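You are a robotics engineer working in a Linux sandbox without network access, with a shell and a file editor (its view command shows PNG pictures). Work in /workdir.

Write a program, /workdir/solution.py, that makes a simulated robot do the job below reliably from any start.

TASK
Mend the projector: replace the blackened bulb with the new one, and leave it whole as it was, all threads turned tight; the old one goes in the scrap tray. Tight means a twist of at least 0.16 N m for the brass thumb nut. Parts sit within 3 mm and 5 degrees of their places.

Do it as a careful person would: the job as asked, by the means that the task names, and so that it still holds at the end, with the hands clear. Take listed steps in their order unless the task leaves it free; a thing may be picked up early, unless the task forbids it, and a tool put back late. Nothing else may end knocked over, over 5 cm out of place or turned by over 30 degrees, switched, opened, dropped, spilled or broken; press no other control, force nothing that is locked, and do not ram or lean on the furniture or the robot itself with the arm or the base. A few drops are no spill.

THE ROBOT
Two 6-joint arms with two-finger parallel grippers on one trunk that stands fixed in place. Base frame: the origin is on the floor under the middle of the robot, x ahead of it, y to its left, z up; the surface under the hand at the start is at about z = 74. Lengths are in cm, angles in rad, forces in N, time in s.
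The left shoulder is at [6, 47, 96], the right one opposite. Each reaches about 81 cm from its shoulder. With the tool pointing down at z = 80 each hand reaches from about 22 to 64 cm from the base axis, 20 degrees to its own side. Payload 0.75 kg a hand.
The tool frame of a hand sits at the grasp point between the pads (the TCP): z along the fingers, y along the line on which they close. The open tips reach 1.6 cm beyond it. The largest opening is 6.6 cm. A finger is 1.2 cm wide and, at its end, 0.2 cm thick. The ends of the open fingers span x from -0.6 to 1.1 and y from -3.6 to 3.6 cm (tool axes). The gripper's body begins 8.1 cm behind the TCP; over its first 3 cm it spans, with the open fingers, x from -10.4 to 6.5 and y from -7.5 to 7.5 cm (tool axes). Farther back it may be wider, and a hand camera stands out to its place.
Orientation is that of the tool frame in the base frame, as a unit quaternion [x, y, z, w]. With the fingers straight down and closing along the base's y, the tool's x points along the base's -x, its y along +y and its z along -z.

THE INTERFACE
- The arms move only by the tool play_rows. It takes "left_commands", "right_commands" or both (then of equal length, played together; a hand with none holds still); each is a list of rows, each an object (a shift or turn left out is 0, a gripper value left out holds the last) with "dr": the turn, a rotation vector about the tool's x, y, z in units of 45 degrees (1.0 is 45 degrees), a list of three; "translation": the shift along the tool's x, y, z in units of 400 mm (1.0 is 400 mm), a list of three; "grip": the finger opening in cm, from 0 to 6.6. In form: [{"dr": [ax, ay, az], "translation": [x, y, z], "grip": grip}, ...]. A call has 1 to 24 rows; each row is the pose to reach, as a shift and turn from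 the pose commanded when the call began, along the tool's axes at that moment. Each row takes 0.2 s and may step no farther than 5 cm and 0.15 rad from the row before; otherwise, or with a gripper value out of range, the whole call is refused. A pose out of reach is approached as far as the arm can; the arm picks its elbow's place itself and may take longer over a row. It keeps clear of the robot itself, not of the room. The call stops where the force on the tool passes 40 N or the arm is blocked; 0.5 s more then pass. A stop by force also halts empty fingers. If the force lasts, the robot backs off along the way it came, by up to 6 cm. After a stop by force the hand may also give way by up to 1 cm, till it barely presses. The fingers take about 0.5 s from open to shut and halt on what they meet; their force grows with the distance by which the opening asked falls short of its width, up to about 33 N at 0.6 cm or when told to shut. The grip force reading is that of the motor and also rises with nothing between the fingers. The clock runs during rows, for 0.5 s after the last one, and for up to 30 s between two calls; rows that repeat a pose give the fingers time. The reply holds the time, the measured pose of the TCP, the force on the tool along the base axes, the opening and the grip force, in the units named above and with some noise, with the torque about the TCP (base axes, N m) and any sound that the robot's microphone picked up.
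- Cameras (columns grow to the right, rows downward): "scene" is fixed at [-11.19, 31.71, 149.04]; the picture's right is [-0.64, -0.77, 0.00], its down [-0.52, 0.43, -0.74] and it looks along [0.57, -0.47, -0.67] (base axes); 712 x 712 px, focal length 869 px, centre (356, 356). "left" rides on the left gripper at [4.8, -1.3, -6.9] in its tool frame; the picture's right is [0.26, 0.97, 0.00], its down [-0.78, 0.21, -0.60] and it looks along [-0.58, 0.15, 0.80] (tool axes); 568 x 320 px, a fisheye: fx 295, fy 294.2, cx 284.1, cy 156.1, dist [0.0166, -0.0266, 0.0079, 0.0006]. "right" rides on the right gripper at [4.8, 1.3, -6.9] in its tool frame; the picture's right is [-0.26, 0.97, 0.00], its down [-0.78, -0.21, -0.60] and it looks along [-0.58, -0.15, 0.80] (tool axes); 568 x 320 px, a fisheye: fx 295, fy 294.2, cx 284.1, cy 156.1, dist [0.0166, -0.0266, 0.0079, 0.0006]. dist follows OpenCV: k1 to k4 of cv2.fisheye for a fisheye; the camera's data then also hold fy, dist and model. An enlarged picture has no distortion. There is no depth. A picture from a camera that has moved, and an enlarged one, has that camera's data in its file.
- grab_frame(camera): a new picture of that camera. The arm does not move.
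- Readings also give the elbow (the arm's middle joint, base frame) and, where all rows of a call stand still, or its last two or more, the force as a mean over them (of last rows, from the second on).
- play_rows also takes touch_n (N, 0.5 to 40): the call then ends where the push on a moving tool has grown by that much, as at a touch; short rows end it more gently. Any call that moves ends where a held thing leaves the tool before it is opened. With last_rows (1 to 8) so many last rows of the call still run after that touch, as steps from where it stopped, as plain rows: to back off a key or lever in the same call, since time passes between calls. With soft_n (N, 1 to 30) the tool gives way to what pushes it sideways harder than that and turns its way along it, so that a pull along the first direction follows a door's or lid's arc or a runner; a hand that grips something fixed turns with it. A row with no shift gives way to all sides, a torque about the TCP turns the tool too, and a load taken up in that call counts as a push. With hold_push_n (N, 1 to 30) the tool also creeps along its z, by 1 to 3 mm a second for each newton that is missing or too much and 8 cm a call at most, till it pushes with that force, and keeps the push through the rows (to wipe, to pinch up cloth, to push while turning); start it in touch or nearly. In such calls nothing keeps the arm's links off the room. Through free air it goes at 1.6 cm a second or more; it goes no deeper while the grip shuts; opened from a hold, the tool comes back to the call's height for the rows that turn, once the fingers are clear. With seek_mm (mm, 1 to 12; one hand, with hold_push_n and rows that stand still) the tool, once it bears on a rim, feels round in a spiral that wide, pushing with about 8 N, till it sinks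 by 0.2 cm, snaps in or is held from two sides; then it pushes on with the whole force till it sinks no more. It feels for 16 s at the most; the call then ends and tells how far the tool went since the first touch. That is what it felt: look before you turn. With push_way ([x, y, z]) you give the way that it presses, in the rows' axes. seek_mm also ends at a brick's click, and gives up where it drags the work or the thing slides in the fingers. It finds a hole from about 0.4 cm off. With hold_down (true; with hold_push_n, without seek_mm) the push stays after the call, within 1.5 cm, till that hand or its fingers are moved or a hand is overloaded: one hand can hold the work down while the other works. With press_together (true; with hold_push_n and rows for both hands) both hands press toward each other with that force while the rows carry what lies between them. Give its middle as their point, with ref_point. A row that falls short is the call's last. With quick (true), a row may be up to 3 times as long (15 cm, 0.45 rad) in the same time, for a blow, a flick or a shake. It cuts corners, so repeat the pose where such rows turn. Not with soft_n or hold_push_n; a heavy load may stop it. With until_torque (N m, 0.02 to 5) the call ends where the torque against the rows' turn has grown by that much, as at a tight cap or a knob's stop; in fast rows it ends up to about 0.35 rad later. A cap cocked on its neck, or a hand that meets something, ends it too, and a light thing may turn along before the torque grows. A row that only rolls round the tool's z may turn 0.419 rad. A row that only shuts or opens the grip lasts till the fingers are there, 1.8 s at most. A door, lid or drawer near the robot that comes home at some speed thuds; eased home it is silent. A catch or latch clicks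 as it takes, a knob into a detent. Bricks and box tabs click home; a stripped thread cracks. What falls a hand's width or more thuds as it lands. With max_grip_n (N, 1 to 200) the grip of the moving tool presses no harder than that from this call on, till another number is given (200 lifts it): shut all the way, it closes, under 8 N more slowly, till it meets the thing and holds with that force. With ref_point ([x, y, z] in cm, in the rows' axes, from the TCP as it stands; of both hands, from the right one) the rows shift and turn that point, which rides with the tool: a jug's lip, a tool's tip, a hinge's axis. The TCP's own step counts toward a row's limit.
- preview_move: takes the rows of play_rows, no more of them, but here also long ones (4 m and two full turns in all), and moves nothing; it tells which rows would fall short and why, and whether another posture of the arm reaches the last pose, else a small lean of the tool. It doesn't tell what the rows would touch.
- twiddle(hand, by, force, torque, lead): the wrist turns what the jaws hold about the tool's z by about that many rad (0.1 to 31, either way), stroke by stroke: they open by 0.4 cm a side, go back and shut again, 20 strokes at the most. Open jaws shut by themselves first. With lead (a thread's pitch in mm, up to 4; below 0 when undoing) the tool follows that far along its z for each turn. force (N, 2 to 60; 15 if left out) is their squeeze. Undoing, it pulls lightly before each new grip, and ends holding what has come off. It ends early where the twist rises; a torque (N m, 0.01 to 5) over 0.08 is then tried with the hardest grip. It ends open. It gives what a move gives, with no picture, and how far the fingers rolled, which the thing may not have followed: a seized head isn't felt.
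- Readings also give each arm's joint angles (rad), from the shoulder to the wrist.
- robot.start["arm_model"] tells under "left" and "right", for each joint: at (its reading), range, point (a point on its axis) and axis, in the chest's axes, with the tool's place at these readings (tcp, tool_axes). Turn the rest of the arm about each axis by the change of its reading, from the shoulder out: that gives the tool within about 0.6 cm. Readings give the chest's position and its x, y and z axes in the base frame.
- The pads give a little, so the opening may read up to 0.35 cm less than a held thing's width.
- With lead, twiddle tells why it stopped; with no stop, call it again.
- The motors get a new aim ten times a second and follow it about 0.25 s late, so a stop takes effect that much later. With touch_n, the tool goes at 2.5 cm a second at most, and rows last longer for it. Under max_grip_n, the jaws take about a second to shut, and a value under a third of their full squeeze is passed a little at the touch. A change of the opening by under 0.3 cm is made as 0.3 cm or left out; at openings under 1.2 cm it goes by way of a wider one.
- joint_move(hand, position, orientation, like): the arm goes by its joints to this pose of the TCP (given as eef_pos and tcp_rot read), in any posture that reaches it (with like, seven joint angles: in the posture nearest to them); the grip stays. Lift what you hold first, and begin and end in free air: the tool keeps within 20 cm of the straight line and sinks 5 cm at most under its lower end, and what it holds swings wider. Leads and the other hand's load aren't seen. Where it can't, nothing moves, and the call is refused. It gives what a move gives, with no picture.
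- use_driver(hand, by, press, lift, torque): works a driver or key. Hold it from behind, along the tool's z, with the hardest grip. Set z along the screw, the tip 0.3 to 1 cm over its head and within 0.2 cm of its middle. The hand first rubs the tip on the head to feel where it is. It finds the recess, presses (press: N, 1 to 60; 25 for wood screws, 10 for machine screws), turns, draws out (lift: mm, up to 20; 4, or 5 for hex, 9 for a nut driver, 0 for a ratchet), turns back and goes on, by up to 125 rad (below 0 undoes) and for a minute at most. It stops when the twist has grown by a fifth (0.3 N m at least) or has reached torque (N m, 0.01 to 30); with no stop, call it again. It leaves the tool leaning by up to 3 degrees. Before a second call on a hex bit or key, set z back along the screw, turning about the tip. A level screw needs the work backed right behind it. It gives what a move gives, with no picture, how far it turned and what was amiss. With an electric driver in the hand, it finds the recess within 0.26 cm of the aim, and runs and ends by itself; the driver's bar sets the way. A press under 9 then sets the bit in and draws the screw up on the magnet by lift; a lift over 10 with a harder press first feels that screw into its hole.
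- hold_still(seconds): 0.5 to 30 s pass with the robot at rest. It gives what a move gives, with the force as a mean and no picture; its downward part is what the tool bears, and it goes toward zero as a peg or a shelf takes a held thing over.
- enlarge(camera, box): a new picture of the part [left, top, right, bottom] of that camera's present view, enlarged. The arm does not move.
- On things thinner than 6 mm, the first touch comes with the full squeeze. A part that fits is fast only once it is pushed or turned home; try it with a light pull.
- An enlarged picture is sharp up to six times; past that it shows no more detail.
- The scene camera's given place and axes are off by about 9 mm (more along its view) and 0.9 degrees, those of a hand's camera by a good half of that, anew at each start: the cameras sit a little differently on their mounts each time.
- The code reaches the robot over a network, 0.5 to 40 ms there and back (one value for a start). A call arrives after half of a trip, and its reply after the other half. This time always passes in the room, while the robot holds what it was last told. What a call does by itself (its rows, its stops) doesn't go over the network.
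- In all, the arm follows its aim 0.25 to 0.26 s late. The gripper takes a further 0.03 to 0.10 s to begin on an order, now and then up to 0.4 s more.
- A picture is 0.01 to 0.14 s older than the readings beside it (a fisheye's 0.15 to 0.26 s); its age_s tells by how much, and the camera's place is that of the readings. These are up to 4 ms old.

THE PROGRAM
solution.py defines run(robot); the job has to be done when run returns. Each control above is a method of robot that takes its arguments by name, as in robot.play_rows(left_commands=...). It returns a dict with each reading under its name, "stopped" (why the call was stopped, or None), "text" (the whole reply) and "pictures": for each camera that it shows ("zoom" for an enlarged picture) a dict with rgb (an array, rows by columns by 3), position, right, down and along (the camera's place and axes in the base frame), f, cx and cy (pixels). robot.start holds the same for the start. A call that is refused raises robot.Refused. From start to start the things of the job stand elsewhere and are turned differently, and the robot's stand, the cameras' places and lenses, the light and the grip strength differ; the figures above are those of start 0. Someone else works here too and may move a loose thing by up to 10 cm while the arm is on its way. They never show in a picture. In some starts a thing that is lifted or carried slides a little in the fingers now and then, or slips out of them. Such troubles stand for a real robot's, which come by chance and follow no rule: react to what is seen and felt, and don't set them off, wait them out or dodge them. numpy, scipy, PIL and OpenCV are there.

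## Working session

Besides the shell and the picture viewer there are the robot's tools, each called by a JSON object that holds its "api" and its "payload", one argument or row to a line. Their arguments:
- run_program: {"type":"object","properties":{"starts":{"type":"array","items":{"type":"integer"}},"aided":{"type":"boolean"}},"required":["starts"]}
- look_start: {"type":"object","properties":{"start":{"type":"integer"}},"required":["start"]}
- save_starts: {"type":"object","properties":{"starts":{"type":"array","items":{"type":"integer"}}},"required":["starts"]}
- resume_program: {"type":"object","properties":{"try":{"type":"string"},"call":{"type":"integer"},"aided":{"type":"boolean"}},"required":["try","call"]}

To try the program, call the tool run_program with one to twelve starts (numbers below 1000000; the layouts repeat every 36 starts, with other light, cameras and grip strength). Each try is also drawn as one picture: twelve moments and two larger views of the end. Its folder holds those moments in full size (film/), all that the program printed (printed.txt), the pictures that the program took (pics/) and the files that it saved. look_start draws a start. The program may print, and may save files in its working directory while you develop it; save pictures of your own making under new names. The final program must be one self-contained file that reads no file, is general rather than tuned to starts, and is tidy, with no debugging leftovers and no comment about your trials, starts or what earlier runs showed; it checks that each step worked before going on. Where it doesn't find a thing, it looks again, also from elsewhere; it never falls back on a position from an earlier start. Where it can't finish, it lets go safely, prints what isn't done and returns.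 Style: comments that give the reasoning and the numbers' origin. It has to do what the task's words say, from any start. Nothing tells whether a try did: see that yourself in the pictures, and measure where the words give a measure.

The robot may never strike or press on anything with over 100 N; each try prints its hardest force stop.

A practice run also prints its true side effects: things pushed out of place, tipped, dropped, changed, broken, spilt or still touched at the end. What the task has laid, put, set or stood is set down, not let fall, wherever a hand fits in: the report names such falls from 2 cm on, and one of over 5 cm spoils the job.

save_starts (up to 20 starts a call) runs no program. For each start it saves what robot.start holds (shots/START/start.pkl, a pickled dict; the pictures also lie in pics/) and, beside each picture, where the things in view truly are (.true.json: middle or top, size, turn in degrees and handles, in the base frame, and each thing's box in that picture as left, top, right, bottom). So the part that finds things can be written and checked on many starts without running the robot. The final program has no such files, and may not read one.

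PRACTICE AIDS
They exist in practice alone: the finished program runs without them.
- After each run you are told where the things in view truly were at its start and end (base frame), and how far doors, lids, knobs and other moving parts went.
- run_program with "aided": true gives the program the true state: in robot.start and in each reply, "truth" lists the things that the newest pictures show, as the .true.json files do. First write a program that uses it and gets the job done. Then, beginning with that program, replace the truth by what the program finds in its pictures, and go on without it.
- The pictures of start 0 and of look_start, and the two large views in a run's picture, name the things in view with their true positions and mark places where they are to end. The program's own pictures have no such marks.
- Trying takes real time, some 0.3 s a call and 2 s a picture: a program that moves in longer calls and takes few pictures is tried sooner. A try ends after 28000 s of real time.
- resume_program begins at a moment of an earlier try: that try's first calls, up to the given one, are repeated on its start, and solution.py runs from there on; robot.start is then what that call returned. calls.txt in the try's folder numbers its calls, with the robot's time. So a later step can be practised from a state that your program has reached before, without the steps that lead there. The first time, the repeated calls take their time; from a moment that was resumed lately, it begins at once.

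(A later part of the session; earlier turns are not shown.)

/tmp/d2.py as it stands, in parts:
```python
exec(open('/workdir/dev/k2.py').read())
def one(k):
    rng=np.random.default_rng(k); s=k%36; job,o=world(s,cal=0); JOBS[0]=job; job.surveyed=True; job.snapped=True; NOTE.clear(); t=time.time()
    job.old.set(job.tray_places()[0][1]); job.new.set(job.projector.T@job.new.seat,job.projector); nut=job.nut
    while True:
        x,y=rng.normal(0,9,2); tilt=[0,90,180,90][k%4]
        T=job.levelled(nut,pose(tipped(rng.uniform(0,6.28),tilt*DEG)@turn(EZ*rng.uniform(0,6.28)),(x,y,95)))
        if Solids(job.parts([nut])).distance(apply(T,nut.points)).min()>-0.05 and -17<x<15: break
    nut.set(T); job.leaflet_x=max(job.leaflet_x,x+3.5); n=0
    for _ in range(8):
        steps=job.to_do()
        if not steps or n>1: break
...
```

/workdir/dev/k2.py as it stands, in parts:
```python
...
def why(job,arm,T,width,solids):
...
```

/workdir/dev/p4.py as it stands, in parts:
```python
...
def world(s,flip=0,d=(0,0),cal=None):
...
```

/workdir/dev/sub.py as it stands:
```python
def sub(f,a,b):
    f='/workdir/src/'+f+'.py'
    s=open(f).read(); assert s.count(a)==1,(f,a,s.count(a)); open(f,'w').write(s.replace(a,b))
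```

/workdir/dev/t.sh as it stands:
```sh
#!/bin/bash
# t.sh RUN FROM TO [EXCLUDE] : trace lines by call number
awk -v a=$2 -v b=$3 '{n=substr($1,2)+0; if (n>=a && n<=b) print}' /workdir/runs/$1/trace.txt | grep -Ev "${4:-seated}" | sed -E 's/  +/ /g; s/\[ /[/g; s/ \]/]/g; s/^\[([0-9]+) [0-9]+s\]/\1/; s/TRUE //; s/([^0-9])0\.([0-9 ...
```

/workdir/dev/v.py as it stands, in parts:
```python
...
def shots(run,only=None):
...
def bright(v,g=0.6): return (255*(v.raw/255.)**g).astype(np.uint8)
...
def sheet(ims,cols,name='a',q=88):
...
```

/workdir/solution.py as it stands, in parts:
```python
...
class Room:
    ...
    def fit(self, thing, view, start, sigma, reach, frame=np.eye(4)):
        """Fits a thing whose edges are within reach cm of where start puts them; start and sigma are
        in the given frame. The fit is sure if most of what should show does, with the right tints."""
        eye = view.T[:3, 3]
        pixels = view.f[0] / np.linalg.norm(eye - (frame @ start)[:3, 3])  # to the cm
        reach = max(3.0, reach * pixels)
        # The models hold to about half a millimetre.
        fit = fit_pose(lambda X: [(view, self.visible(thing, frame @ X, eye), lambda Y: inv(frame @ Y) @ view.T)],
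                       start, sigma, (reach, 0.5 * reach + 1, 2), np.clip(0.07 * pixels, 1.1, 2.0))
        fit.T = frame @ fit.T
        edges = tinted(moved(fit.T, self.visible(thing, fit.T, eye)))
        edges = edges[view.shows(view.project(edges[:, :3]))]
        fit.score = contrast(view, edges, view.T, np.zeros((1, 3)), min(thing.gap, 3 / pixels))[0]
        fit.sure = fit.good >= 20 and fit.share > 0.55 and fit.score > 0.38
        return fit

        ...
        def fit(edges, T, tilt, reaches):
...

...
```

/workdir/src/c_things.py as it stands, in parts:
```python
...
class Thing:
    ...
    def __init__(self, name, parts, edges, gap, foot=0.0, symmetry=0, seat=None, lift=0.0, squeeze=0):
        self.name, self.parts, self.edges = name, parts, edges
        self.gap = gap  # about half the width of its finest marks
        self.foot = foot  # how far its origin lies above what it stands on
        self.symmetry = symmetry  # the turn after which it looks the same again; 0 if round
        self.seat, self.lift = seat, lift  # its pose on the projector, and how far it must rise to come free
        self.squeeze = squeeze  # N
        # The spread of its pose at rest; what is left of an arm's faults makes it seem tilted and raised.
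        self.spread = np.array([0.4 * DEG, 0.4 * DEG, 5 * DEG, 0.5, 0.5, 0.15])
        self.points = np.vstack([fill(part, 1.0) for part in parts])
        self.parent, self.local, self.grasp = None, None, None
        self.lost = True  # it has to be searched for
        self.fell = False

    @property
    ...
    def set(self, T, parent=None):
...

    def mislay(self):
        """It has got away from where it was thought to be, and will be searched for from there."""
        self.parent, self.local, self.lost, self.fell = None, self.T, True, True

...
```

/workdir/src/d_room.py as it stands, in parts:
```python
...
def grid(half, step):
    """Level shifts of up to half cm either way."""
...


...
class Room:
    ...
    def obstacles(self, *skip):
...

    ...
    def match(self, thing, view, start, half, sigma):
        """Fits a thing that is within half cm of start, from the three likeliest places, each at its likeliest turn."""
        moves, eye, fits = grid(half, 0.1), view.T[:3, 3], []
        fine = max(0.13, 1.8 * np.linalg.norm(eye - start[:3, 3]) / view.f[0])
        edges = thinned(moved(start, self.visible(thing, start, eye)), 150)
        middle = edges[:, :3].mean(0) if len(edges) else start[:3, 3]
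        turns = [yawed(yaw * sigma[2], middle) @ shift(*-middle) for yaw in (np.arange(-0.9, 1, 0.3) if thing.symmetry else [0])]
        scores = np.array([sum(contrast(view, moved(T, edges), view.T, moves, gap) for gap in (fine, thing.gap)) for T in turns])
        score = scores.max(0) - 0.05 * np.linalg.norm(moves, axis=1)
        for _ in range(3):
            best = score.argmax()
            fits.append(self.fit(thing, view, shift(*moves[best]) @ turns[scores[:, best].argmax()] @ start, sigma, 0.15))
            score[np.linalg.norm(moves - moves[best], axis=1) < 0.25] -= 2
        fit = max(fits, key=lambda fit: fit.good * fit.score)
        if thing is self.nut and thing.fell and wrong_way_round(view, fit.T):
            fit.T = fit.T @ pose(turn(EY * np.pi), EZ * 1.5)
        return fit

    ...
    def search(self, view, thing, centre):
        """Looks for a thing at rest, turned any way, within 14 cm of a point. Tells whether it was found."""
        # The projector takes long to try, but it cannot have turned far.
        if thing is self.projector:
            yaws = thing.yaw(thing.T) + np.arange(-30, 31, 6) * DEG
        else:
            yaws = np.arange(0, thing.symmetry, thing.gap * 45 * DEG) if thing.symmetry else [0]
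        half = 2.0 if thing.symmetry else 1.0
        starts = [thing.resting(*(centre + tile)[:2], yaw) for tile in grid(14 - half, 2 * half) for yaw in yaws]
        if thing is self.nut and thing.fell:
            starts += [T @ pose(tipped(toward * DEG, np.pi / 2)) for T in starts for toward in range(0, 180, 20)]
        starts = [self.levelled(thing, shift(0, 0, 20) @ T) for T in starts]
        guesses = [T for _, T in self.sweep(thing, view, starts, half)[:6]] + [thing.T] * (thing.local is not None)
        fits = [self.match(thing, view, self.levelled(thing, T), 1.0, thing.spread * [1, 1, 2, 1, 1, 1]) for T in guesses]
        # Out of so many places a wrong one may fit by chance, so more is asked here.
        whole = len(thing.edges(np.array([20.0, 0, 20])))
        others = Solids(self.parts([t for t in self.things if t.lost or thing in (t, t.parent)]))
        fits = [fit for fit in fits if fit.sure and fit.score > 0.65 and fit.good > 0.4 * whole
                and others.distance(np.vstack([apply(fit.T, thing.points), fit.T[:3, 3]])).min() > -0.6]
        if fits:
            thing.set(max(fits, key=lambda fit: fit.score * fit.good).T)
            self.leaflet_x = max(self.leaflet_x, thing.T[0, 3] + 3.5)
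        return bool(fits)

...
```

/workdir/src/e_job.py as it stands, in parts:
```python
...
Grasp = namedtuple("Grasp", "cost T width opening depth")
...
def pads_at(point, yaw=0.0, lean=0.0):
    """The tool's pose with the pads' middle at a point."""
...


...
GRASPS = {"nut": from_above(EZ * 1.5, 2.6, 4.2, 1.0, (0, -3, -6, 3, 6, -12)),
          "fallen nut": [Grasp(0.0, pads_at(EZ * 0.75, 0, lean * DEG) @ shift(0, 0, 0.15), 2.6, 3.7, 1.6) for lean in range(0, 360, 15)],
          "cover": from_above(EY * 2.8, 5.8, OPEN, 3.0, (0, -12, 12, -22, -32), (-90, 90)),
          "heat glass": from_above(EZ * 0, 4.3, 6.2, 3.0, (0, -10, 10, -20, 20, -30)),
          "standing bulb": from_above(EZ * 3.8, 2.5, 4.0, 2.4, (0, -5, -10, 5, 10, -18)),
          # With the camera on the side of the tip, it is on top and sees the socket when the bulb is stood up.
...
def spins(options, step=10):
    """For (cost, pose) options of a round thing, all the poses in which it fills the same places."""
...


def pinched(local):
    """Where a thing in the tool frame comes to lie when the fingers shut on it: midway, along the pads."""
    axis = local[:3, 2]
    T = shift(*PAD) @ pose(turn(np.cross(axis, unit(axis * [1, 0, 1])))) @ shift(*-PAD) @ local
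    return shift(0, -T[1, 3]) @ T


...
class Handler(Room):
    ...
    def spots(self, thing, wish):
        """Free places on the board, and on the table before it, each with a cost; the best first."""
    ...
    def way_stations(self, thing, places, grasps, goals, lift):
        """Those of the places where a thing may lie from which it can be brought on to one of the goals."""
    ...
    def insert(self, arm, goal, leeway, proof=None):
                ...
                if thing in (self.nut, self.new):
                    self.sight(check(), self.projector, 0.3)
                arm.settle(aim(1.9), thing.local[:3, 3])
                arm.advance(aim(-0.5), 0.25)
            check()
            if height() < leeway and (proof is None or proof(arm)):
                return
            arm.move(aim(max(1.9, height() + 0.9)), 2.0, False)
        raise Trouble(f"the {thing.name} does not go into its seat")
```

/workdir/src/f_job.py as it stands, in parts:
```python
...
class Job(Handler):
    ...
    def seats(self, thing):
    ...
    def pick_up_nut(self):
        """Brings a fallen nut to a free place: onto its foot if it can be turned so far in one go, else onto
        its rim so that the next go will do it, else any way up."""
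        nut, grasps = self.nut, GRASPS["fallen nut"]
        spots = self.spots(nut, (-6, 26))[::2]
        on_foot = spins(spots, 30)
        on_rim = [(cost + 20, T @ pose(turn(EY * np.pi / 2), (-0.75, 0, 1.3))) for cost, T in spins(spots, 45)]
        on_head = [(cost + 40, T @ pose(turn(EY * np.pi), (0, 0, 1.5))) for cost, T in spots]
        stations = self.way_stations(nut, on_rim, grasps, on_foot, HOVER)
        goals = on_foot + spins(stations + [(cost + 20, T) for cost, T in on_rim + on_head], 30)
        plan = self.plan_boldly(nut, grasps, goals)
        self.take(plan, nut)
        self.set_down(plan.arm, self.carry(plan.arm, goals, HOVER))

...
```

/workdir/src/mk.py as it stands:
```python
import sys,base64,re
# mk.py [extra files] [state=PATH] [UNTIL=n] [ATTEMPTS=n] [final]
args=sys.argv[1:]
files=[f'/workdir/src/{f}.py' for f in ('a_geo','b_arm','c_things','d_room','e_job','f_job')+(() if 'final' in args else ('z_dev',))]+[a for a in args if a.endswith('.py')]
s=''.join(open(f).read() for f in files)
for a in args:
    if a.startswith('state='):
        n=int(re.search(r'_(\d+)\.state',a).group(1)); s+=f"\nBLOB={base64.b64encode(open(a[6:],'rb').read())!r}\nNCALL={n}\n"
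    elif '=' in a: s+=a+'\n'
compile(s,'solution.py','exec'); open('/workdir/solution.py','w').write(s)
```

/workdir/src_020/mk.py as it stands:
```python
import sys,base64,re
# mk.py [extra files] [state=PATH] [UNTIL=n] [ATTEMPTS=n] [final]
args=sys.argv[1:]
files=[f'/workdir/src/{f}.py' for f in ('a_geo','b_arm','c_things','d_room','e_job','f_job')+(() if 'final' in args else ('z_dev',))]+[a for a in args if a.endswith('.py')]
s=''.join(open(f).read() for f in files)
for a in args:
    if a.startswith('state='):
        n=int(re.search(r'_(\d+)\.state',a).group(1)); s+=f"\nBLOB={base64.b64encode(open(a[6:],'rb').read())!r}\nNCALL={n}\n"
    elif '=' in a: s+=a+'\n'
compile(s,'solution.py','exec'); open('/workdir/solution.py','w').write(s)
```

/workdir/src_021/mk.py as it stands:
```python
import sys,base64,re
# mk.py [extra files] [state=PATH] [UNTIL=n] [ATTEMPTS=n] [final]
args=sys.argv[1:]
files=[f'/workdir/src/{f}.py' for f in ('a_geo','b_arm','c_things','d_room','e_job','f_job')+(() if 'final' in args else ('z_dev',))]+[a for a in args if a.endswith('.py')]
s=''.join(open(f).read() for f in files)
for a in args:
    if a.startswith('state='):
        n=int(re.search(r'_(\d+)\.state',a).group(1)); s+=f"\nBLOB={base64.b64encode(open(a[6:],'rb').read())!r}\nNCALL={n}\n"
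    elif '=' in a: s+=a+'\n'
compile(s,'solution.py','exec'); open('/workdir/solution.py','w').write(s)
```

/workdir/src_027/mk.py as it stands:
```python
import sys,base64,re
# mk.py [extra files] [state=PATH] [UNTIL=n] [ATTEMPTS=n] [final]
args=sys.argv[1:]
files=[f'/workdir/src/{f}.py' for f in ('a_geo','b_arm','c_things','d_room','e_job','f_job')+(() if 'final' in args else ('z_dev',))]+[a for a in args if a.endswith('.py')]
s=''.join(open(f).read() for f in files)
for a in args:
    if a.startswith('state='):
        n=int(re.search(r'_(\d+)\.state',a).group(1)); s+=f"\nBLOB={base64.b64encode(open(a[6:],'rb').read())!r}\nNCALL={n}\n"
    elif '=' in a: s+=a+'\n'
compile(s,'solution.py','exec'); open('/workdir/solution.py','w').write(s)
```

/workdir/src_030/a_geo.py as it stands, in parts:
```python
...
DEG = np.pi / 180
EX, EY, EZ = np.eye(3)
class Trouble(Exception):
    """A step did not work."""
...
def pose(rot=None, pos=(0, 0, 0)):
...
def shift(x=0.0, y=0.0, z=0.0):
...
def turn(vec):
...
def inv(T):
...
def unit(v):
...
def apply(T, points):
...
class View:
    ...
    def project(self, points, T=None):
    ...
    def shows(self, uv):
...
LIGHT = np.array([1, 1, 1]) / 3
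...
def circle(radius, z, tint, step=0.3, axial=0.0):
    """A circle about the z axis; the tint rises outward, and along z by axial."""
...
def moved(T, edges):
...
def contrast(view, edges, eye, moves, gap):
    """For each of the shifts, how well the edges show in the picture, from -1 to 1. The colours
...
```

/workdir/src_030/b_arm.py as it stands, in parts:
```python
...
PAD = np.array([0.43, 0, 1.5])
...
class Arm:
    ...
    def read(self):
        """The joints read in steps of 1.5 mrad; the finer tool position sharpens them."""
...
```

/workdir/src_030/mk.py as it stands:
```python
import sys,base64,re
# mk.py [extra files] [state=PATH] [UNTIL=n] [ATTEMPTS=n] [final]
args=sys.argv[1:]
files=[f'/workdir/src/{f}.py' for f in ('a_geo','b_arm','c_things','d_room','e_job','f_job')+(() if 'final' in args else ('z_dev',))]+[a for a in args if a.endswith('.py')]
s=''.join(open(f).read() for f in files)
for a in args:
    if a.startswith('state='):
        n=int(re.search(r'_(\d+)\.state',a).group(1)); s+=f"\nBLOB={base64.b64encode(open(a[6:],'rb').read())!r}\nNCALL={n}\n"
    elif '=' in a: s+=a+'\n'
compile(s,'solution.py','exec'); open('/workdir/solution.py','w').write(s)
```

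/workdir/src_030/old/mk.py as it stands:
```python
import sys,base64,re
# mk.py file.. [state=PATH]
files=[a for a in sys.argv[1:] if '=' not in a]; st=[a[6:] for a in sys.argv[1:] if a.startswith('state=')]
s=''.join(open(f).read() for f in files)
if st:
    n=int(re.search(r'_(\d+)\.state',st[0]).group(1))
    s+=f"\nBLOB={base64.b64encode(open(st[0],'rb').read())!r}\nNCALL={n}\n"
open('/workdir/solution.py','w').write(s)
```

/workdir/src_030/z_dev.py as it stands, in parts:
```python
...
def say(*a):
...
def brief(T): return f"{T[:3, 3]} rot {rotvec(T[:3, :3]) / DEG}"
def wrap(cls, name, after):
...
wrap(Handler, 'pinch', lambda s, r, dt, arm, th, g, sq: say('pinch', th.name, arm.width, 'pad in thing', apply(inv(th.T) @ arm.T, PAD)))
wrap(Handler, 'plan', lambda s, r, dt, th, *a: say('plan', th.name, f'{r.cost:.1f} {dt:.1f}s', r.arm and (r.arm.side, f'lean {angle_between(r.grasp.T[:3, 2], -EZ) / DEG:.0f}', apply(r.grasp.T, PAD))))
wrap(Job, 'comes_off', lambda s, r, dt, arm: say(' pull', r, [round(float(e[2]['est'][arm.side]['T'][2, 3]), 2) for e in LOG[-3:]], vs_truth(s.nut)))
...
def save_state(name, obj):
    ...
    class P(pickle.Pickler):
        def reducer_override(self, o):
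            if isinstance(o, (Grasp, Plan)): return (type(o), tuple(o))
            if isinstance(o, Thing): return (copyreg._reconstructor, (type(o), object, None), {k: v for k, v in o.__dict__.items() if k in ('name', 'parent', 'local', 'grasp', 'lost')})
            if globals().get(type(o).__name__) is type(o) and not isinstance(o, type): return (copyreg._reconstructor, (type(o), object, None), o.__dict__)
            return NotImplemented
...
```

```bash
cd /workdir && cat > /tmp/e7.py <<'EOF'
exec(open('dev/sub.py').read())
sub('f_job','''self.spots(nut, (-6, 26))[::2]''','''self.spots(nut, (-6, 36))[::2]''')
EOF
python3 /tmp/e7.py && python3 src/mk.py && OMP_NUM_THREADS=1 timeout 570 python3 /tmp/d2.py 0 32 | cut -c1-120 | grep -E "FAIL|\[put|head" ; W=150 bash dev/t.sh 030_start120 160 200 'seated|NO' | head -30; grep -n "=====" runs/030_start133/trace.txt | cut -c1-70 | tail -14; ls runs/030_start133/*.state runs/030_start120/*.state | tr '\n' ' '
```

```text
1 t90 [ 3.  7. 81.] FAIL 10s [put the nut on: neither hand can get at the nut] [put the nut on: neither hand can get at 
2 t180 [ 2. -5. 76.] 30s nut:R>(-7,-6)head nut:R>(-6,-10)rim nut:L>(-2,37)rim nut:L>(-6,36) nut:L
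6 t180 [ 9. 16. 76.] FAIL 68s nut:L>(-6,36)head nut:L>(-5,37)rim nut:L>(-6,36) nut:L>(-6,36) nut:L>(-6,36) nut:L>(-6,36)
13 t90 [12.  3. 75.] FAIL 16s [put the nut on: neither hand can get at the nut] [put the nut on: neither hand can get at
19 t90 [ 6.  4. 76.] FAIL 14s [put the nut on: neither hand can get at the nut] [put the nut on: neither hand can get at
23 t90 [ 7.  7. 76.] 22s [put the nut on: neither hand can get at the nut] nut:L>(-4,37)rim nut:L>(-6,36) nut:L
26 t180 [12. -4. 75.] 33s nut:R>(-7,-6)head nut:R>(-12,-16)rim nut:R>(-8,-5)rim nut:R>(6,-6) nut:R
27 t90 [11.  7. 75.] FAIL 15s [put the nut on: neither hand can get at the nut] [put the nut on: neither hand can get at
31 t90 [ 7.  2. 76.] FAIL 15s [put the nut on: neither hand can get at the nut] [put the nut on: neither hand can get at
160 spun left 1.412 lag -.000 twist -.051 F [2.2 -5.9 2.6] w 2.51 pad [-.09 .05 .83] [-.4 -.2 90.6] y-69 t1 err 
161 spun left 1.513 lag .007 twist -.096 F [1.9 -4.1 5.5] w 2.51 pad [-.11 -.12 .8] [-.4 -.2 90.6] y-64 t1 err 
163 pull True [92.08, 92.08, 93.23] [-.3 -.2 91.7] y-63 t2 err [.04 .18 -.04]
164 STOP play_rows stopped in row 8 (left hand): the held thing left the tool; the commanded pose is now the measured one
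164 heard: thud
164 TROUBLE stopped in row 8 (left hand): the held thing left the tool
167 ===== 2 unscrew the nut
169 travel left [-.64 .26 95.32] q [.8 .82 .64 .02 1.59 -2.85] err [-.05 .09 .35] .1s
171 match projector OK 162 218 .64 [-.2 9.6 82.6] y-91 t0 err [.15 .1 .02]
174 match projector OK 114 174 .51 [-.2 9.6 82.6] y-91 t0 err [.16 .11 .01]
179 advance left [-.72 .17 91.87] short -.16 F [5.7 -5.1 1.6] err [.12 -.14 -.16]
180 match projector OK 93 149 .39 [-.2 9.6 82.6] y-91 t0 err [.13 .1 .01]
184 TROUBLE the fingers shut to .0 cm on the nut
188 ===== 1 find the nut
190 travel left [-5.26 4.97 106.6] q [.81 .51 .83 .01 1.71 -.01] err [-.31 -.01 -.23] .1s
192 match projector OK 186 191 .56 [-.2 9.6 82.6] y-91 t0 err [.03 .07 .03]
192 search nut False [-.33 -.08 90.25] .4s 
193 travel left [-7.17 -.56 106.69] q [.91 .54 .76 -.02 1.61 1.5] err [.07 .1 .6] .0s
194 match projector OK 206 215 .53 [-.2 9.6 82.6] y-91 t0 err [.1 .04 .11]
194 search nut False [-.33 -.08 90.25] .5s 
196 travel left [.31 6.74 106.69] q [.7 .56 .76 .04 1.62 -1.5] err [-.1 -.12 -.16] .1s
197 match projector OK 178 191 .57 [-.2 9.6 82.6] y-91 t0 err [.1 .13 -.01]
197 search nut False [-.33 -.08 90.25] .5s 
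199 travel left [-19.89 43.15 105.9] q [-.1 -.5 2.05 .04 1.58 -.1] err [-.16 .11 -0.] .1s
306:[550 1027s] ===== 12 put the nut on the stud
363:[679 1191s] ===== 3 set the nut aside
368:[694 1216s] ===== 12 put the nut on the stud
426:[820 1382s] ===== 3 set the nut aside
431:[834 1403s] ===== 12 put the nut on the stud
485:[952 1554s] ===== 3 set the nut aside
490:[966 1577s] ===== 12 put the nut on the stud
545:[1100 1762s] ===== 3 set the nut aside
550:[1116 1797s] ===== 12 put the nut on the stud
606:[1244 1965s] ===== 3 set the nut aside
611:[1259 1992s] ===== 14 empty the left hand
612:[1259 1992s] ===== 14 empty the right hand
613:[1259 1992s] ===== 14 take the left hand away
615:[1261 1998s] ===== 14 take the right hand away
runs/030_start120/s0_0.state runs/030_start120/s10_484.state runs/030_start120/s11_542.state runs/030_start120/s12_620.state runs/030_start120/s14_652.state runs/030_start120/s1_40.state runs/030_start120/s2_46.state runs/030_start120/s4_204.state runs/030_start120/s5_241.state runs/030_start120/s6_278.state runs/030_start120/s7_317.state runs/030_start120/s8_344.state runs/030_start120/s9_459.state runs/030_start133/s0_0.state runs/030_start133/s10_433.state runs/030_start133/s11_491.state runs/030_start133/s12_550.state runs/030_start133/s14_1259.state runs/030_start133/s1_40.state runs/030_start133/s2_47.state runs/030_start133/s3_159.state runs/030_start133/s4_183.state runs/030_start133/s5_216.state runs/030_start133/s6_257.state runs/030_start133/s7_289.state runs/030_start133/s8_316.state runs/030_start133/s9_408.state 
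```

```bash
cd /workdir && cat > /tmp/e8.py <<'EOF'
exec(open('dev/sub.py').read())
sub('f_job','''        on_foot = spins(spots, 30)
''','''        on_foot = spins(self.way_stations(nut, spots, GRASPS["nut"], self.seats(nut), nut.lift), 30)
''')
EOF
python3 /tmp/e8.py && python3 src/mk.py && OMP_NUM_THREADS=1 timeout 200 python3 /tmp/d2.py 5 9 | cut -c1-120; cat > /tmp/d3.py <<'EOF'
exec(open('/workdir/dev/v.py').read())
def one(run):
    out=[]
    try: S=shots(run)
    except Exception as e: return out
    for v in S.values():
        for name,T,good,shown,score,tag in v.extra or []:
            if name=='nut' and tag=='match' and good>=20 and good>0.55*shown and score>0.38:
                t=[t for t in v.truth or [] if 'nut' in t['name'] and 'centre' in t]
                sight=unit(apply(inv(T),v.T[:3,3]))[2]; hole=moved(T,circle(0.33,1.5,LIGHT))
                if t and abs(sight)>.4 and v.shows(v.project(hole[:,:3])).all(): out.append((round(float(contrast(v,hole,v.T,grid(0.2,0.1),0.2).max()),2),t[0]['tilt'],run,v.call))
    return out
from multiprocessing import Pool
with Pool(2) as p: R=sum(p.map(one,[r.split('/')[-1] for r in sorted(glob.glob('/workdir/runs/0[23]*'))]),[])
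up=sorted(r for r in R if r[1]<20); print(len(up),up[-8:]); dn=sorted(r for r in R if r[1]>150); print(len(dn),dn[:5])
EOF
OMP_NUM_THREADS=1 timeout 370 python3 /tmp/d3.py
```

```text
5 t90 [ 7. 15. 90.] 8s nut:L>(-6,36) nut:L
6 t180 [ 9. 16. 76.] 22s nut:L>(-6,36)head nut:L>(-5,37)rim nut:L>(-12,-0) nut:R
7 t90 [ 0.  3. 91.] 9s nut:R>(-13,6) nut:L
8 t0 [-16. -12.  74.] 9s nut:R>(-7,-12) nut:R
37 [(0.33, 0, '030_start122', 583), (0.36, 0, '030_start127', 568), (0.36, 0, '030_start127', 589), (0.39, 0, '030_start126', 171), (0.4, 0, '030_start119', 607), (0.44, 0, '030_start118', 532), (0.54, 0, '030_start121', 186), (0.67, 0, '030_start118', 529)]
17 [(1.0, 180, '030_start133', 183), (1.0, 180, '030_start133', 183), (1.0, 180, '030_start133', 552), (1.0, 180, '030_start133', 555), (1.0, 180, '030_start133', 694)]
```

```bash
cd /workdir && cat > /tmp/e9.py <<'EOF'
exec(open('dev/sub.py').read())
sub('c_things','''        self.fell = False
''','''        self.upset = False  # it may not be the right way up
''')
sub('c_things','self.lost, self.fell =','self.lost, self.upset =')
sub('d_room','''and thing.fell and wrong''','''and thing.upset and wrong''')
sub('d_room','''and thing.fell:''','''and thing.upset:''')
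sub('e_job','''        raise Trouble(f"the {thing.name} does not go into its seat")''','''        thing.upset = True
        raise Trouble(f"the {thing.name} does not go into its seat")''')
sub('z_dev',"'grasp', 'lost')","'grasp', 'lost', 'upset')")
sub('z_dev',"wrap(Handler, 'plan', lambda s, r, dt, th, *a:","wrap(Handler, 'set_down', lambda s, r, dt, arm, goal: say('set down', brief(goal), f'rise {np.arcsin(np.clip(goal[2, 2], -1, 1)) / DEG:.0f}'))\nwrap(Handler, 'plan', lambda s, r, dt, th, *a:")
EOF
python3 /tmp/e9.py && python3 src/mk.py state=runs/030_start133/s12_550.state 'FIX="job.nut.upset=True"' UNTIL=13
```

```text
(no output)
```

{"api": "resume_program", "payload": {
  "try": "030_start133",
  "call": 550,
  "aided": true
}}

```text
start 133: the program ran to its end; ended at 1222 s after 113 calls; force stops 0; side effects: none; picture: runs/032_start133/film.png
truly, at the start (base frame, cm): louvred cover middle [46.7, 12.9, 84.3], turned -90.0 degrees; new bulb middle [46.0, 4.5, 76.2], turned -96.0 degrees; brass thumb nut middle [46.7, 10.1, 89.9], turned -90.0 degrees; scrap tray top [46.7, -7.8, 75.4], turned -90.0 degrees; scrap tray middle [46.7, -7.8, 76.1], turned -90.0 degrees; projector middle [46.7, 19.9, 82.6], turned -90.0 degrees; short lap board middle [46.7, 18.5, 75.4], turned -90.0 degrees
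truly, at the end (base frame, cm): louvred cover middle [46.5, 12.7, 84.3], turned -91.0 degrees; new bulb middle [31.3, 14.3, 75.3], turned -175.0 degrees; brass thumb nut middle [46.4, 10.0, 90.5], turned 99.0 degrees; scrap tray top [46.8, -8.3, 75.4], turned -90.0 degrees; projector middle [46.6, 19.8, 82.6], turned -91.0 degrees; short lap board middle [46.8, 18.4, 75.4], turned -90.0 degrees; scrap tray middle [46.8, -8.3, 76.1], turned -90.0 degrees; projector leaflet middle [75.2, 7.5, 87.3], turned -70.0 degrees
Could not put the nut on the stud: the nut does not lie quite as it did
stopped early
```

```bash
cd /workdir; W=140 bash dev/t.sh 032_start133 550 700 'seated|NO|travel|match proj' | head -50
```

```text
550 ===== 12 put the nut on the stud
550 plan nut 4.0 .7s ('left', 'lean 1', array([-0. , 0. , .5]))
552 match nut OK 49 51 .93 [-6.1 32.5 75.7] y-160 t180 err [.07 -.06 .02]
552 TROUBLE the nut does not lie quite as it did
555 ===== 12 put the nut on the stud
555 plan nut inf .0s None
555 plan nut 26.4 1.0s ('left', 'lean 135', array([-.02, -.1 , .86]))
557 match nut OK 43 51 .99 [-6.1 32.5 75.7] y-160 t180 err [.12 -.19 -.02]
560 match nut OK 42 51 .99 [-6.1 32.5 75.7] y-160 t180 err [.14 -.49 -.1]
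570 advance left [-6.07 32.65 76.85] short .03 F [.3 -.6 2.] err [.06 -.04 .09]
571 pinch nut 2.5 pad in thing [-.09 -.18 .8]
573 load nut OK 32 32 .93 w 2.5 [-5.9 32.7 78.5] y-160 t179 err [.13 -.44 -.12]
576 load nut OK 32 32 .87 w 2.5 [-5.8 36.4 79.] y-45 t90 err [-.04 -.21 -.19]
584 advance left [-5.08 36.81 74.17] short 2.39 F [3.3 1.1 7.2] err [.27 .06 2.38]
588 match nut OK 37 51 .61 [-6.3 36.9 76.3] y-46 t90 err [.16 -.34 -.05]
588 set down [-5.47 36.53 76.3] rot [84.92 -35.18 -35.18] rise 0
588 ===== 12 put the nut on the stud
588 plan nut inf .0s None
588 plan nut 6.8 1.3s ('left', 'lean 45', array([0. , -.11, .64]))
592 match nut OK 41 51 .88 [-6.3 36.9 76.3] y-46 t90 err [.13 -.19 0.]
595 match nut OK 41 51 .77 [-6.3 36.9 76.3] y-46 t90 err [.15 -.18 -.01]
601 advance left [-7.1 35.9 76.94] short .02 F [-2.4 .4 1.9] err [.01 -.11 -.04]
602 pinch nut 2.5 pad in thing [.14 -.11 .63]
604 load nut OK 29 34 .68 w 2.5 [-6.2 36.7 78.8] y-47 t89 err [.16 -.09 -.05]
607 load nut OK 34 34 .99 w 2.5 [-6.4 35.9 78.2] y11 t3 err [.13 -.35 -.12]
615 advance left [-6.03 36.76 74.63] short 2.36 F [-6. -.7 11.6] err [.14 -.08 2.36]
619 match nut OK 26 26 .99 [-6. 36.2 75.7] y12 t0 err [.07 .12 .05]
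619 set down [-6. 36. 75.] rot [0. 0. 0.] rise 90
619 ===== 12 put the nut on the stud
619 plan nut 4.0 .7s ('left', 'lean 1', array([0. , -0. , .5]))
623 match nut OK 50 51 .96 [-6. 36.2 75.7] y12 t0 err [.12 -.21 .03]
626 match nut OK 50 51 .96 [-6. 36.2 75.7] y12 t0 err [.12 -.21 .02]
630 advance left [-6.18 36.25 76.98] short -.03 F [.7 .2 1.9] err [-.08 -.03 -.02]
631 pinch nut 2.5 pad in thing [-.09 -.04 .47]
633 load nut OK 31 31 .78 w 2.5 [-6.2 36.1 78.3] y12 t1 err [.01 -.26 -.14]
636 load nut OK 28 31 .88 w 2.5 [0. 0. 92.9] y-169 t1 err [.02 -.02 -.1]
644 advance left [.16 -.42 93.2] short -.34 F [4.9 -4.2 .6] err [.06 .15 -.33]
645 load nut OK 29 30 .88 w 2.5 [-.1 0. 91.6] y-169 t1 err [.04 -.02 -.09]
645 height nut 1.54 [-.1 0. 91.6] y-
656 advance left [.18 -.41 90.84] short .99 F [2.6 -2.9 9.7] err [-0. -.02 .99]
657 load nut OK 31 31 .91 w 2.5 [-.1 -.1 90.5] y-169 t0 err [-.03 -.07 -.04]
657 height nut .49 [-.1 -.1 90.5] y-
658 spun left -1.536 lag -.010 twist .007 F [1.1 -1.6 4.7] w 2.5 pad [0. .01 .45] [-.1 -.1 90.5] y99 t0 err [
661 pull False [91.79, 91.79, 91.78] [-.3 -.1 90.5] y99 t0 err [.19 -.06 .06]
```

```bash
cd /workdir && python3 src/mk.py state=runs/030_start120/s12_620.state 'FIX="job.nut.mislay()"' UNTIL=13
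```

```text
(no output)
```

{"api": "resume_program", "payload": {
  "try": "030_start120",
  "call": 620,
  "aided": true
}}

```text
start 120: the program ran to its end; ended at 1228 s after 29 calls; force stops 0; side effects: none; picture: runs/033_start120/film.png
truly, at the start (base frame, cm): louvred cover middle [46.7, 7.9, 84.3], turned -90.0 degrees; new bulb middle [55.0, -1.9, 76.2], turned -106.0 degrees; brass thumb nut middle [46.7, 5.1, 89.9], turned -90.0 degrees; scrap tray top [39.8, -11.0, 75.4], turned 176.0 degrees; projector middle [46.7, 14.9, 82.6], turned -90.0 degrees; scrap tray middle [39.8, -11.0, 76.1], turned 176.0 degrees; short lap board middle [46.7, 13.5, 75.4], turned -90.0 degrees
truly, at the end (base frame, cm): louvred cover middle [46.4, 7.7, 84.3], turned -91.0 degrees; brass thumb nut middle [61.9, -3.7, 75.3], turned 78.0 degrees; blackened bulb middle [40.4, -11.0, 76.7], turned 16.0 degrees; scrap tray top [39.9, -11.1, 75.4], turned 176.0 degrees; scrap tray middle [39.9, -11.1, 76.1], turned 176.0 degrees; short lap board middle [46.8, 13.4, 75.4], turned -90.0 degrees; projector middle [46.5, 14.7, 82.6], turned -91.0 degrees; projector leaflet middle [75.8, 13.7, 87.3], turned -99.0 degrees
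Could not put the nut on the stud: neither hand can get at the nut
Could not put the nut on the stud: neither hand can get at the nut
Could not put the nut on the stud: neither hand can get at the nut
Could not put the nut on the stud: neither hand can get at the nut
Could not put the nut on the stud: neither hand can get at the nut
stopped early
```

```bash
cd /workdir && W=160 bash dev/t.sh 033_start120 620 700 'seated|NO|travel|match proj' | head -14; cat > /tmp/d4.py <<'EOF'
exec(open('/workdir/dev/v.py').read())
S=list(shots('033_start120').values())
sheet([bright(v,0.8) for v in S[:2]],2)
EOF
python3 /tmp/d4.py
```

```text
620 ===== 1 find the nut
624 match nut OK 43 51 .99 [15.2 -8.8 75.3] y78 t90 err [-.13 .05 -.02]
624 match nut OK 34 51 .91 [15.2 -8.8 75.3] y78 t90 err [-.25 .01 -.03]
624 match nut OK 34 51 .91 [15.2 -8.8 75.3] y78 t90 err [-.25 .01 -.03]
624 match nut OK 29 51 .91 [15.2 -8.8 75.3] y78 t90 err [-.19 -.03 -.03]
624 match nut OK 29 51 .96 [15.2 -8.8 75.3] y78 t90 err [-.21 -.05 .01]
624 search nut True [15.76 -8.65 74.] 2.0s [15.78 -8.99 75.28] rot [-29.8 -84.95 1.05]
624 ===== 12 put the nut on the stud
624 plan nut inf .0s None
624 plan nut inf .1s None
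624 plan nut inf .1s None
624 plan nut inf .1s None
624 plan nut inf .1s None
624 TROUBLE neither hand can get at the nut
```

View /workdir/pics/a.jpg

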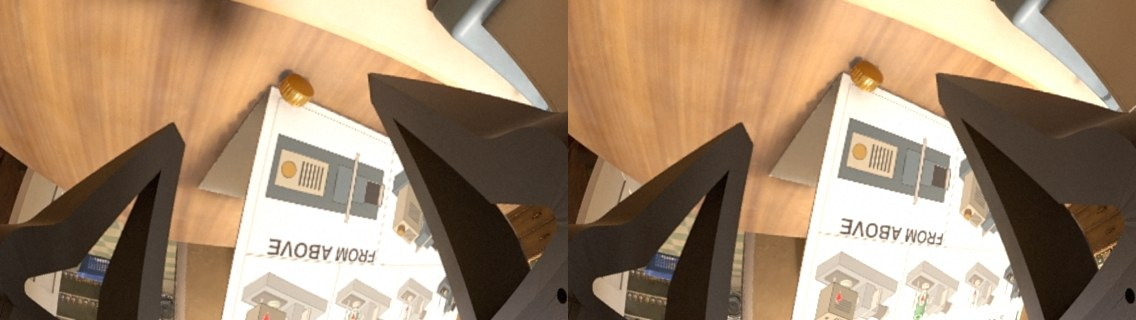

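```bash
cd /workdir && cat > /tmp/e10.py <<'EOF'
exec(open('dev/sub.py').read())
sub('e_job','''          "fallen nut": [Grasp(0.0, pads_at(EZ * 0.75, 0, lean * DEG) @ shift(0, 0, 0.15), 2.6, 3.7, 1.6) for lean in range(0, 360, 15)],
''','''          # By the rim at any lean, or by head and foot.
          "fallen nut": [Grasp(0.0, pads_at(EZ * 0.75, 0, lean * DEG) @ shift(0, 0, 0.15), 2.6, 3.7, 1.6) for lean in range(0, 360, 15)]
          + [Grasp(1.0, pose(turn(EX * s * np.pi / 2), EZ * 0.75) @ pads_at((0, 0, 0)), 1.5, 2.7, 1.4) for s in (-1, 1)],
''')
sub('e_job','''    axis = local[:3, 2]
    T = shift(*PAD)''','''    axis = local[:3, 2]
    if abs(axis[1]) > 0.7:
        return local
    T = shift(*PAD)''')
sub('e_job','''when the fingers shut on it: midway, along the pads."""''','''when the fingers shut on its sides: midway, along the pads."""''')
EOF
python3 /tmp/e10.py && OMP_NUM_THREADS=1 timeout 570 python3 /tmp/d2.py 0 36 | cut -c1-120 | grep -E "FAIL|\[put|head"; python3 src/mk.py state=runs/030_start120/s12_620.state 'FIX="job.nut.mislay()"' UNTIL=13
```

```text
1 t90 [ 3.  7. 81.] FAIL 13s [put the nut on: neither hand can get at the nut] [put the nut on: neither hand can get at 
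2 t180 [ 2. -5. 76.] 35s nut:R>(-7,-6)head nut:R>(-6,-10)rim nut:L>(-2,37)rim nut:L>(-6,36) nut:L
6 t180 [ 9. 16. 76.] 22s nut:L>(-6,36)head nut:L>(-5,37)rim nut:L>(-12,-0) nut:R
13 t90 [12.  3. 75.] FAIL 14s [put the nut on: neither hand can get at the nut] [put the nut on: neither hand can get at
19 t90 [ 6.  4. 76.] FAIL 13s [put the nut on: neither hand can get at the nut] [put the nut on: neither hand can get at
23 t90 [ 7.  7. 76.] 23s [put the nut on: neither hand can get at the nut] nut:L>(-4,37)rim nut:L>(-6,36) nut:L
26 t180 [12. -4. 75.] 35s nut:R>(-7,-6)head nut:R>(-12,-16)rim nut:R>(-8,-5)rim nut:R>(-7,-6) nut:R
27 t90 [11.  7. 75.] FAIL 14s [put the nut on: neither hand can get at the nut] [put the nut on: neither hand can get at
31 t90 [ 7.  2. 76.] FAIL 15s [put the nut on: neither hand can get at the nut] [put the nut on: neither hand can get at
```

{"api": "resume_program", "payload": {
  "try": "030_start120",
  "call": 620,
  "aided": true
}}

```text
start 120: the program ran to its end; ended at 1227 s after 29 calls; force stops 0; side effects: none; picture: runs/034_start120/film.png
truly, at the start (base frame, cm): louvred cover middle [46.7, 7.9, 84.3], turned -90.0 degrees; new bulb middle [55.0, -1.9, 76.2], turned -106.0 degrees; brass thumb nut middle [46.7, 5.1, 89.9], turned -90.0 degrees; scrap tray top [39.8, -11.0, 75.4], turned 176.0 degrees; projector middle [46.7, 14.9, 82.6], turned -90.0 degrees; scrap tray middle [39.8, -11.0, 76.1], turned 176.0 degrees; short lap board middle [46.7, 13.5, 75.4], turned -90.0 degrees
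truly, at the end (base frame, cm): louvred cover middle [46.4, 7.7, 84.3], turned -91.0 degrees; brass thumb nut middle [61.9, -3.7, 75.3], turned 78.0 degrees; blackened bulb middle [40.4, -11.0, 76.7], turned 16.0 degrees; scrap tray top [39.9, -11.1, 75.4], turned 176.0 degrees; scrap tray middle [39.9, -11.1, 76.1], turned 176.0 degrees; short lap board middle [46.8, 13.4, 75.4], turned -90.0 degrees; projector middle [46.5, 14.7, 82.6], turned -91.0 degrees; projector leaflet middle [75.8, 13.7, 87.3], turned -99.0 degrees
Could not put the nut on the stud: neither hand can get at the nut
Could not put the nut on the stud: neither hand can get at the nut
Could not put the nut on the stud: neither hand can get at the nut
Could not put the nut on the stud: neither hand can get at the nut
Could not put the nut on the stud: neither hand can get at the nut
stopped early
```

```bash
cd /workdir && cat > /tmp/d5.py <<'EOF'
exec(open('/workdir/dev/k2.py').read())
from collections import Counter
job,o=world(12,cal=0); nut=job.nut; job.new.set(job.projector.T@job.new.seat,job.projector)
nut.set(pose(turn(np.array([-29.8,-84.95,1.05])*DEG),(15.78,-8.99,75.28))); job.leaflet_x=19.3; sol=job.obstacles(nut)
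for arm in job.arms:
  for gs in (GRASPS['fallen nut'][:-2],GRASPS['fallen nut'][-2:]):
    C=Counter()
    for g in gs:
        for _,T in spins([(0,nut.T)]):
            w=why(job,arm,T@g.T,g.opening,sol); C[w]+=1
            if w=='ok': print(arm.side,(T@g.T)[:3,2],(T@g.T)[2,1])
    print(arm.side,arm.shoulder,C)
EOF
OMP_NUM_THREADS=1 python3 /tmp/d5.py | tail
```

```text
left [-40.31  41.83  95.97] Counter({'up': 432, 'finger': 359, 'far': 56, 'joint1-': 11, 'joint1+': 5, 'joint4-': 1})
left [-40.31  41.83  95.97] Counter({'up': 36, 'far': 24, 'finger': 12})
right [-41.49 -51.77  96.14] Counter({'up': 432, 'finger': 359, 'far': 67, 'joint1-': 4, 'joint1+': 1, 'joint2-': 1})
right [-41.49 -51.77  96.14] Counter({'up': 36, 'far': 15, 'finger': 12, 'joint1+': 7, 'joint1-': 1, 'joint2-': 1})
```

```bash
cd /workdir && cat > /tmp/e11.py <<'EOF'
exec(open('dev/sub.py').read())
sub('e_job','''          # By the rim at any lean, or by head and foot.
          "fallen nut": [Grasp(0.0, pads_at(EZ * 0.75, 0, lean * DEG) @ shift(0, 0, 0.15), 2.6, 3.7, 1.6) for lean in range(0, 360, 15)]
          + [Grasp(1.0, pose(turn(EX * s * np.pi / 2), EZ * 0.75) @ pads_at((0, 0, 0)), 1.5, 2.7, 1.4) for s in (-1, 1)],
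''','''          "fallen nut": [Grasp(0.0, pads_at(EZ * 0.75, 0, lean * DEG) @ shift(0, 0, 0.15), 2.6, 3.7, 1.6) for lean in range(0, 360, 15)],
''')
sub('e_job','''    if abs(axis[1]) > 0.7:
        return local
''','')
sub('e_job','''shut on its sides: midway''','''shut on it: midway''')
EOF
python3 /tmp/e11.py; python3 - <<'EOF'
import glob,re,numpy as np
R=[]
for f in glob.glob('/workdir/runs/030_*/trace.txt')+glob.glob('/workdir/runs/027_*/trace.txt')+glob.glob('/workdir/runs/022_*/trace.txt'):
    L=open(f).read().splitlines()
    calls=[l.split()[0] for l in L if ' search ' in l]
    for l in L:
        m=re.search(r'match (.*) (OK|NO) (\d+) (\d+) ([-\d.]+) .*err \[([^]]*)\]',l)
        if m and l.split()[0] not in calls and int(m[3])>=20:
            e=np.abs(np.array(m[6].split(),float)).max(); R.append((m[1],int(m[3])/int(m[4]),float(m[5]),e,m[2],f.split('/')[-2],l.split()[0],m[3]))
print(len(R))
print('right but weak'); [print(r[0],f'{r[1]:.2f}',r[2],r[3],r[4],r[5],r[6],r[7]) for r in R if r[3]<0.7 and (r[1]<0.57 or r[2]<0.41)]
print('wrong'); [print(r[0],f'{r[1]:.2f}',r[2],r[3],r[4],r[5],r[6],r[7]) for r in R if r[3]>=0.7]
EOF
```

```text
1370
right but weak
projector 0.50 0.6 0.54 NO 030_start133 [261 41
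old bulb 0.58 0.35 0.59 NO 030_start121 [309 36
projector 0.50 0.54 0.54 NO 030_start116 [436 45
projector 0.62 0.39 0.13 OK 030_start120 [180 93
new bulb 0.82 0.36 0.3 NO 030_start112 [371 61
new bulb 0.83 0.38 0.27 OK 030_start112 [389 63
new bulb 0.91 0.38 0.29 OK 030_start112 [392 67
projector 0.54 0.9 0.54 NO 030_start122 [152 61
new bulb 0.91 0.37 0.42 NO 030_start118 [333 62
new bulb 0.87 0.39 0.45 OK 030_start118 [342 59
new bulb 0.95 0.31 0.47 NO 030_start118 [345 62
projector 0.56 0.87 0.11 OK 022_start90 [325 48
projector 0.50 0.77 0.4 NO 022_start90 [673 75
projector 0.47 0.41 0.35 NO 022_start85 [391 43
new bulb 0.54 0.75 0.51 NO 022_start91 [353 37
new bulb 0.57 0.61 0.34 OK 022_start91 [363 38
projector 0.52 0.83 0.3 NO 022_start91 [747 84
old bulb 0.91 0.4 0.2 OK 022_start76 [369 43
projector 0.56 0.91 0.22 OK 022_start84 [114 74
projector 0.50 0.74 0.44 NO 022_start84 [302 34
projector 0.54 0.76 0.29 NO 022_start84 [778 92
old bulb 0.56 0.77 0.42 OK 022_start77 [294 30
projector 0.54 0.76 0.6 NO 022_start86 [408 38
projector 0.52 0.83 0.22 NO 022_start86 [872 83
wrong
old bulb 0.48 0.29 11.37 NO 030_start134 [316 26
old bulb 0.72 0.75 36.76 OK 030_start134 [401 28
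new bulb 0.29 0.27 10.55 NO 030_start133 [354 24
new bulb 0.84 0.5 22.21 OK 030_start133 [361 52
new bulb 0.97 0.36 22.33 NO 030_start133 [364 60
new bulb 0.29 0.18 13.4 NO 030_start116 [397 25
projector 0.73 0.81 0.7 OK 030_start120 [416 47
projector 0.55 0.83 0.78 OK 030_start120 [430 36
projector 0.62 0.72 0.74 OK 030_start120 [444 40
old bulb 0.44 0.45 4.92 NO 030_start112 [324 28
projector 0.68 0.94 0.8 OK 030_start119 [399 43
projector 0.60 0.85 0.7 OK 030_start119 [406 38
projector 0.61 0.73 0.92 OK 030_start122 [402 37
projector 0.73 0.77 0.75 OK 030_start122 [424 43
projector 0.54 0.34 0.86 NO 030_start122 [742 86
projector 0.45 0.3 0.92 NO 022_start82 [106 55
projector 0.35 0.32 0.9 NO 022_start82 [271 46
old bulb 0.82 0.41 1.01 OK 022_start80 [355 41
projector 0.72 0.92 0.72 OK 022_start97 [480 49
projector 0.71 0.55 0.8 OK 022_start90 [312 30
old bulb 0.63 0.6 1.57 OK 022_start85 [319 41
cover 0.44 0.41 3.01 NO 022_start85 [663 76
projector 0.60 0.76 0.7 OK 022_start76 [313 27
projector 0.65 0.88 0.89 OK 022_start76 [442 46
cover 0.52 0.48 3.1 NO 022_start76 [696 77
projector 0.68 0.65 0.83 OK 022_start84 [427 43
projector 0.70 0.78 0.7 OK 022_start84 [435 50
projector 0.71 0.76 0.73 OK 022_start84 [447 49
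projector 0.64 0.8 0.96 OK 022_start84 [455 43
projector 0.69 0.84 0.74 OK 022_start77 [404 50
projector 0.60 0.88 0.93 OK 022_start107 [413 37
projector 0.79 0.8 0.74 OK 022_start86 [451 48
projector 0.56 0.73 0.99 OK 022_start86 [459 34
projector 0.71 0.83 0.86 OK 022_start86 [473 44
projector 0.71 0.8 0.84 OK 022_start86 [487 44
projector 0.60 0.73 1.03 OK 022_start86 [500 37
projector 0.56 0.7 0.99 OK 022_start86 [516 32
projector 0.61 0.68 0.99 OK 022_start86 [529 39
projector 0.66 0.69 0.74 OK 022_start86 [539 40
tray 0.92 0.92 0.85 OK 022_start98 [358 22
```

```bash
cd /workdir && cat > /tmp/e12.py <<'EOF'
exec(open('dev/sub.py').read())
sub('d_room','''fit.sure = fit.good >= 20 and fit.share > 0.55 and fit.score > 0.38''','''fit.sure = fit.good >= 20 and fit.share > 0.48 and fit.share * fit.score > 0.26''')
EOF
python3 /tmp/e12.py; python3 src/mk.py; tail -3 solution.py | cut -c1-100
```

```text
    except Enough: print('stopped early')
    except Exception: say(traceback.format_exc()); raise
    finally: dump()
```

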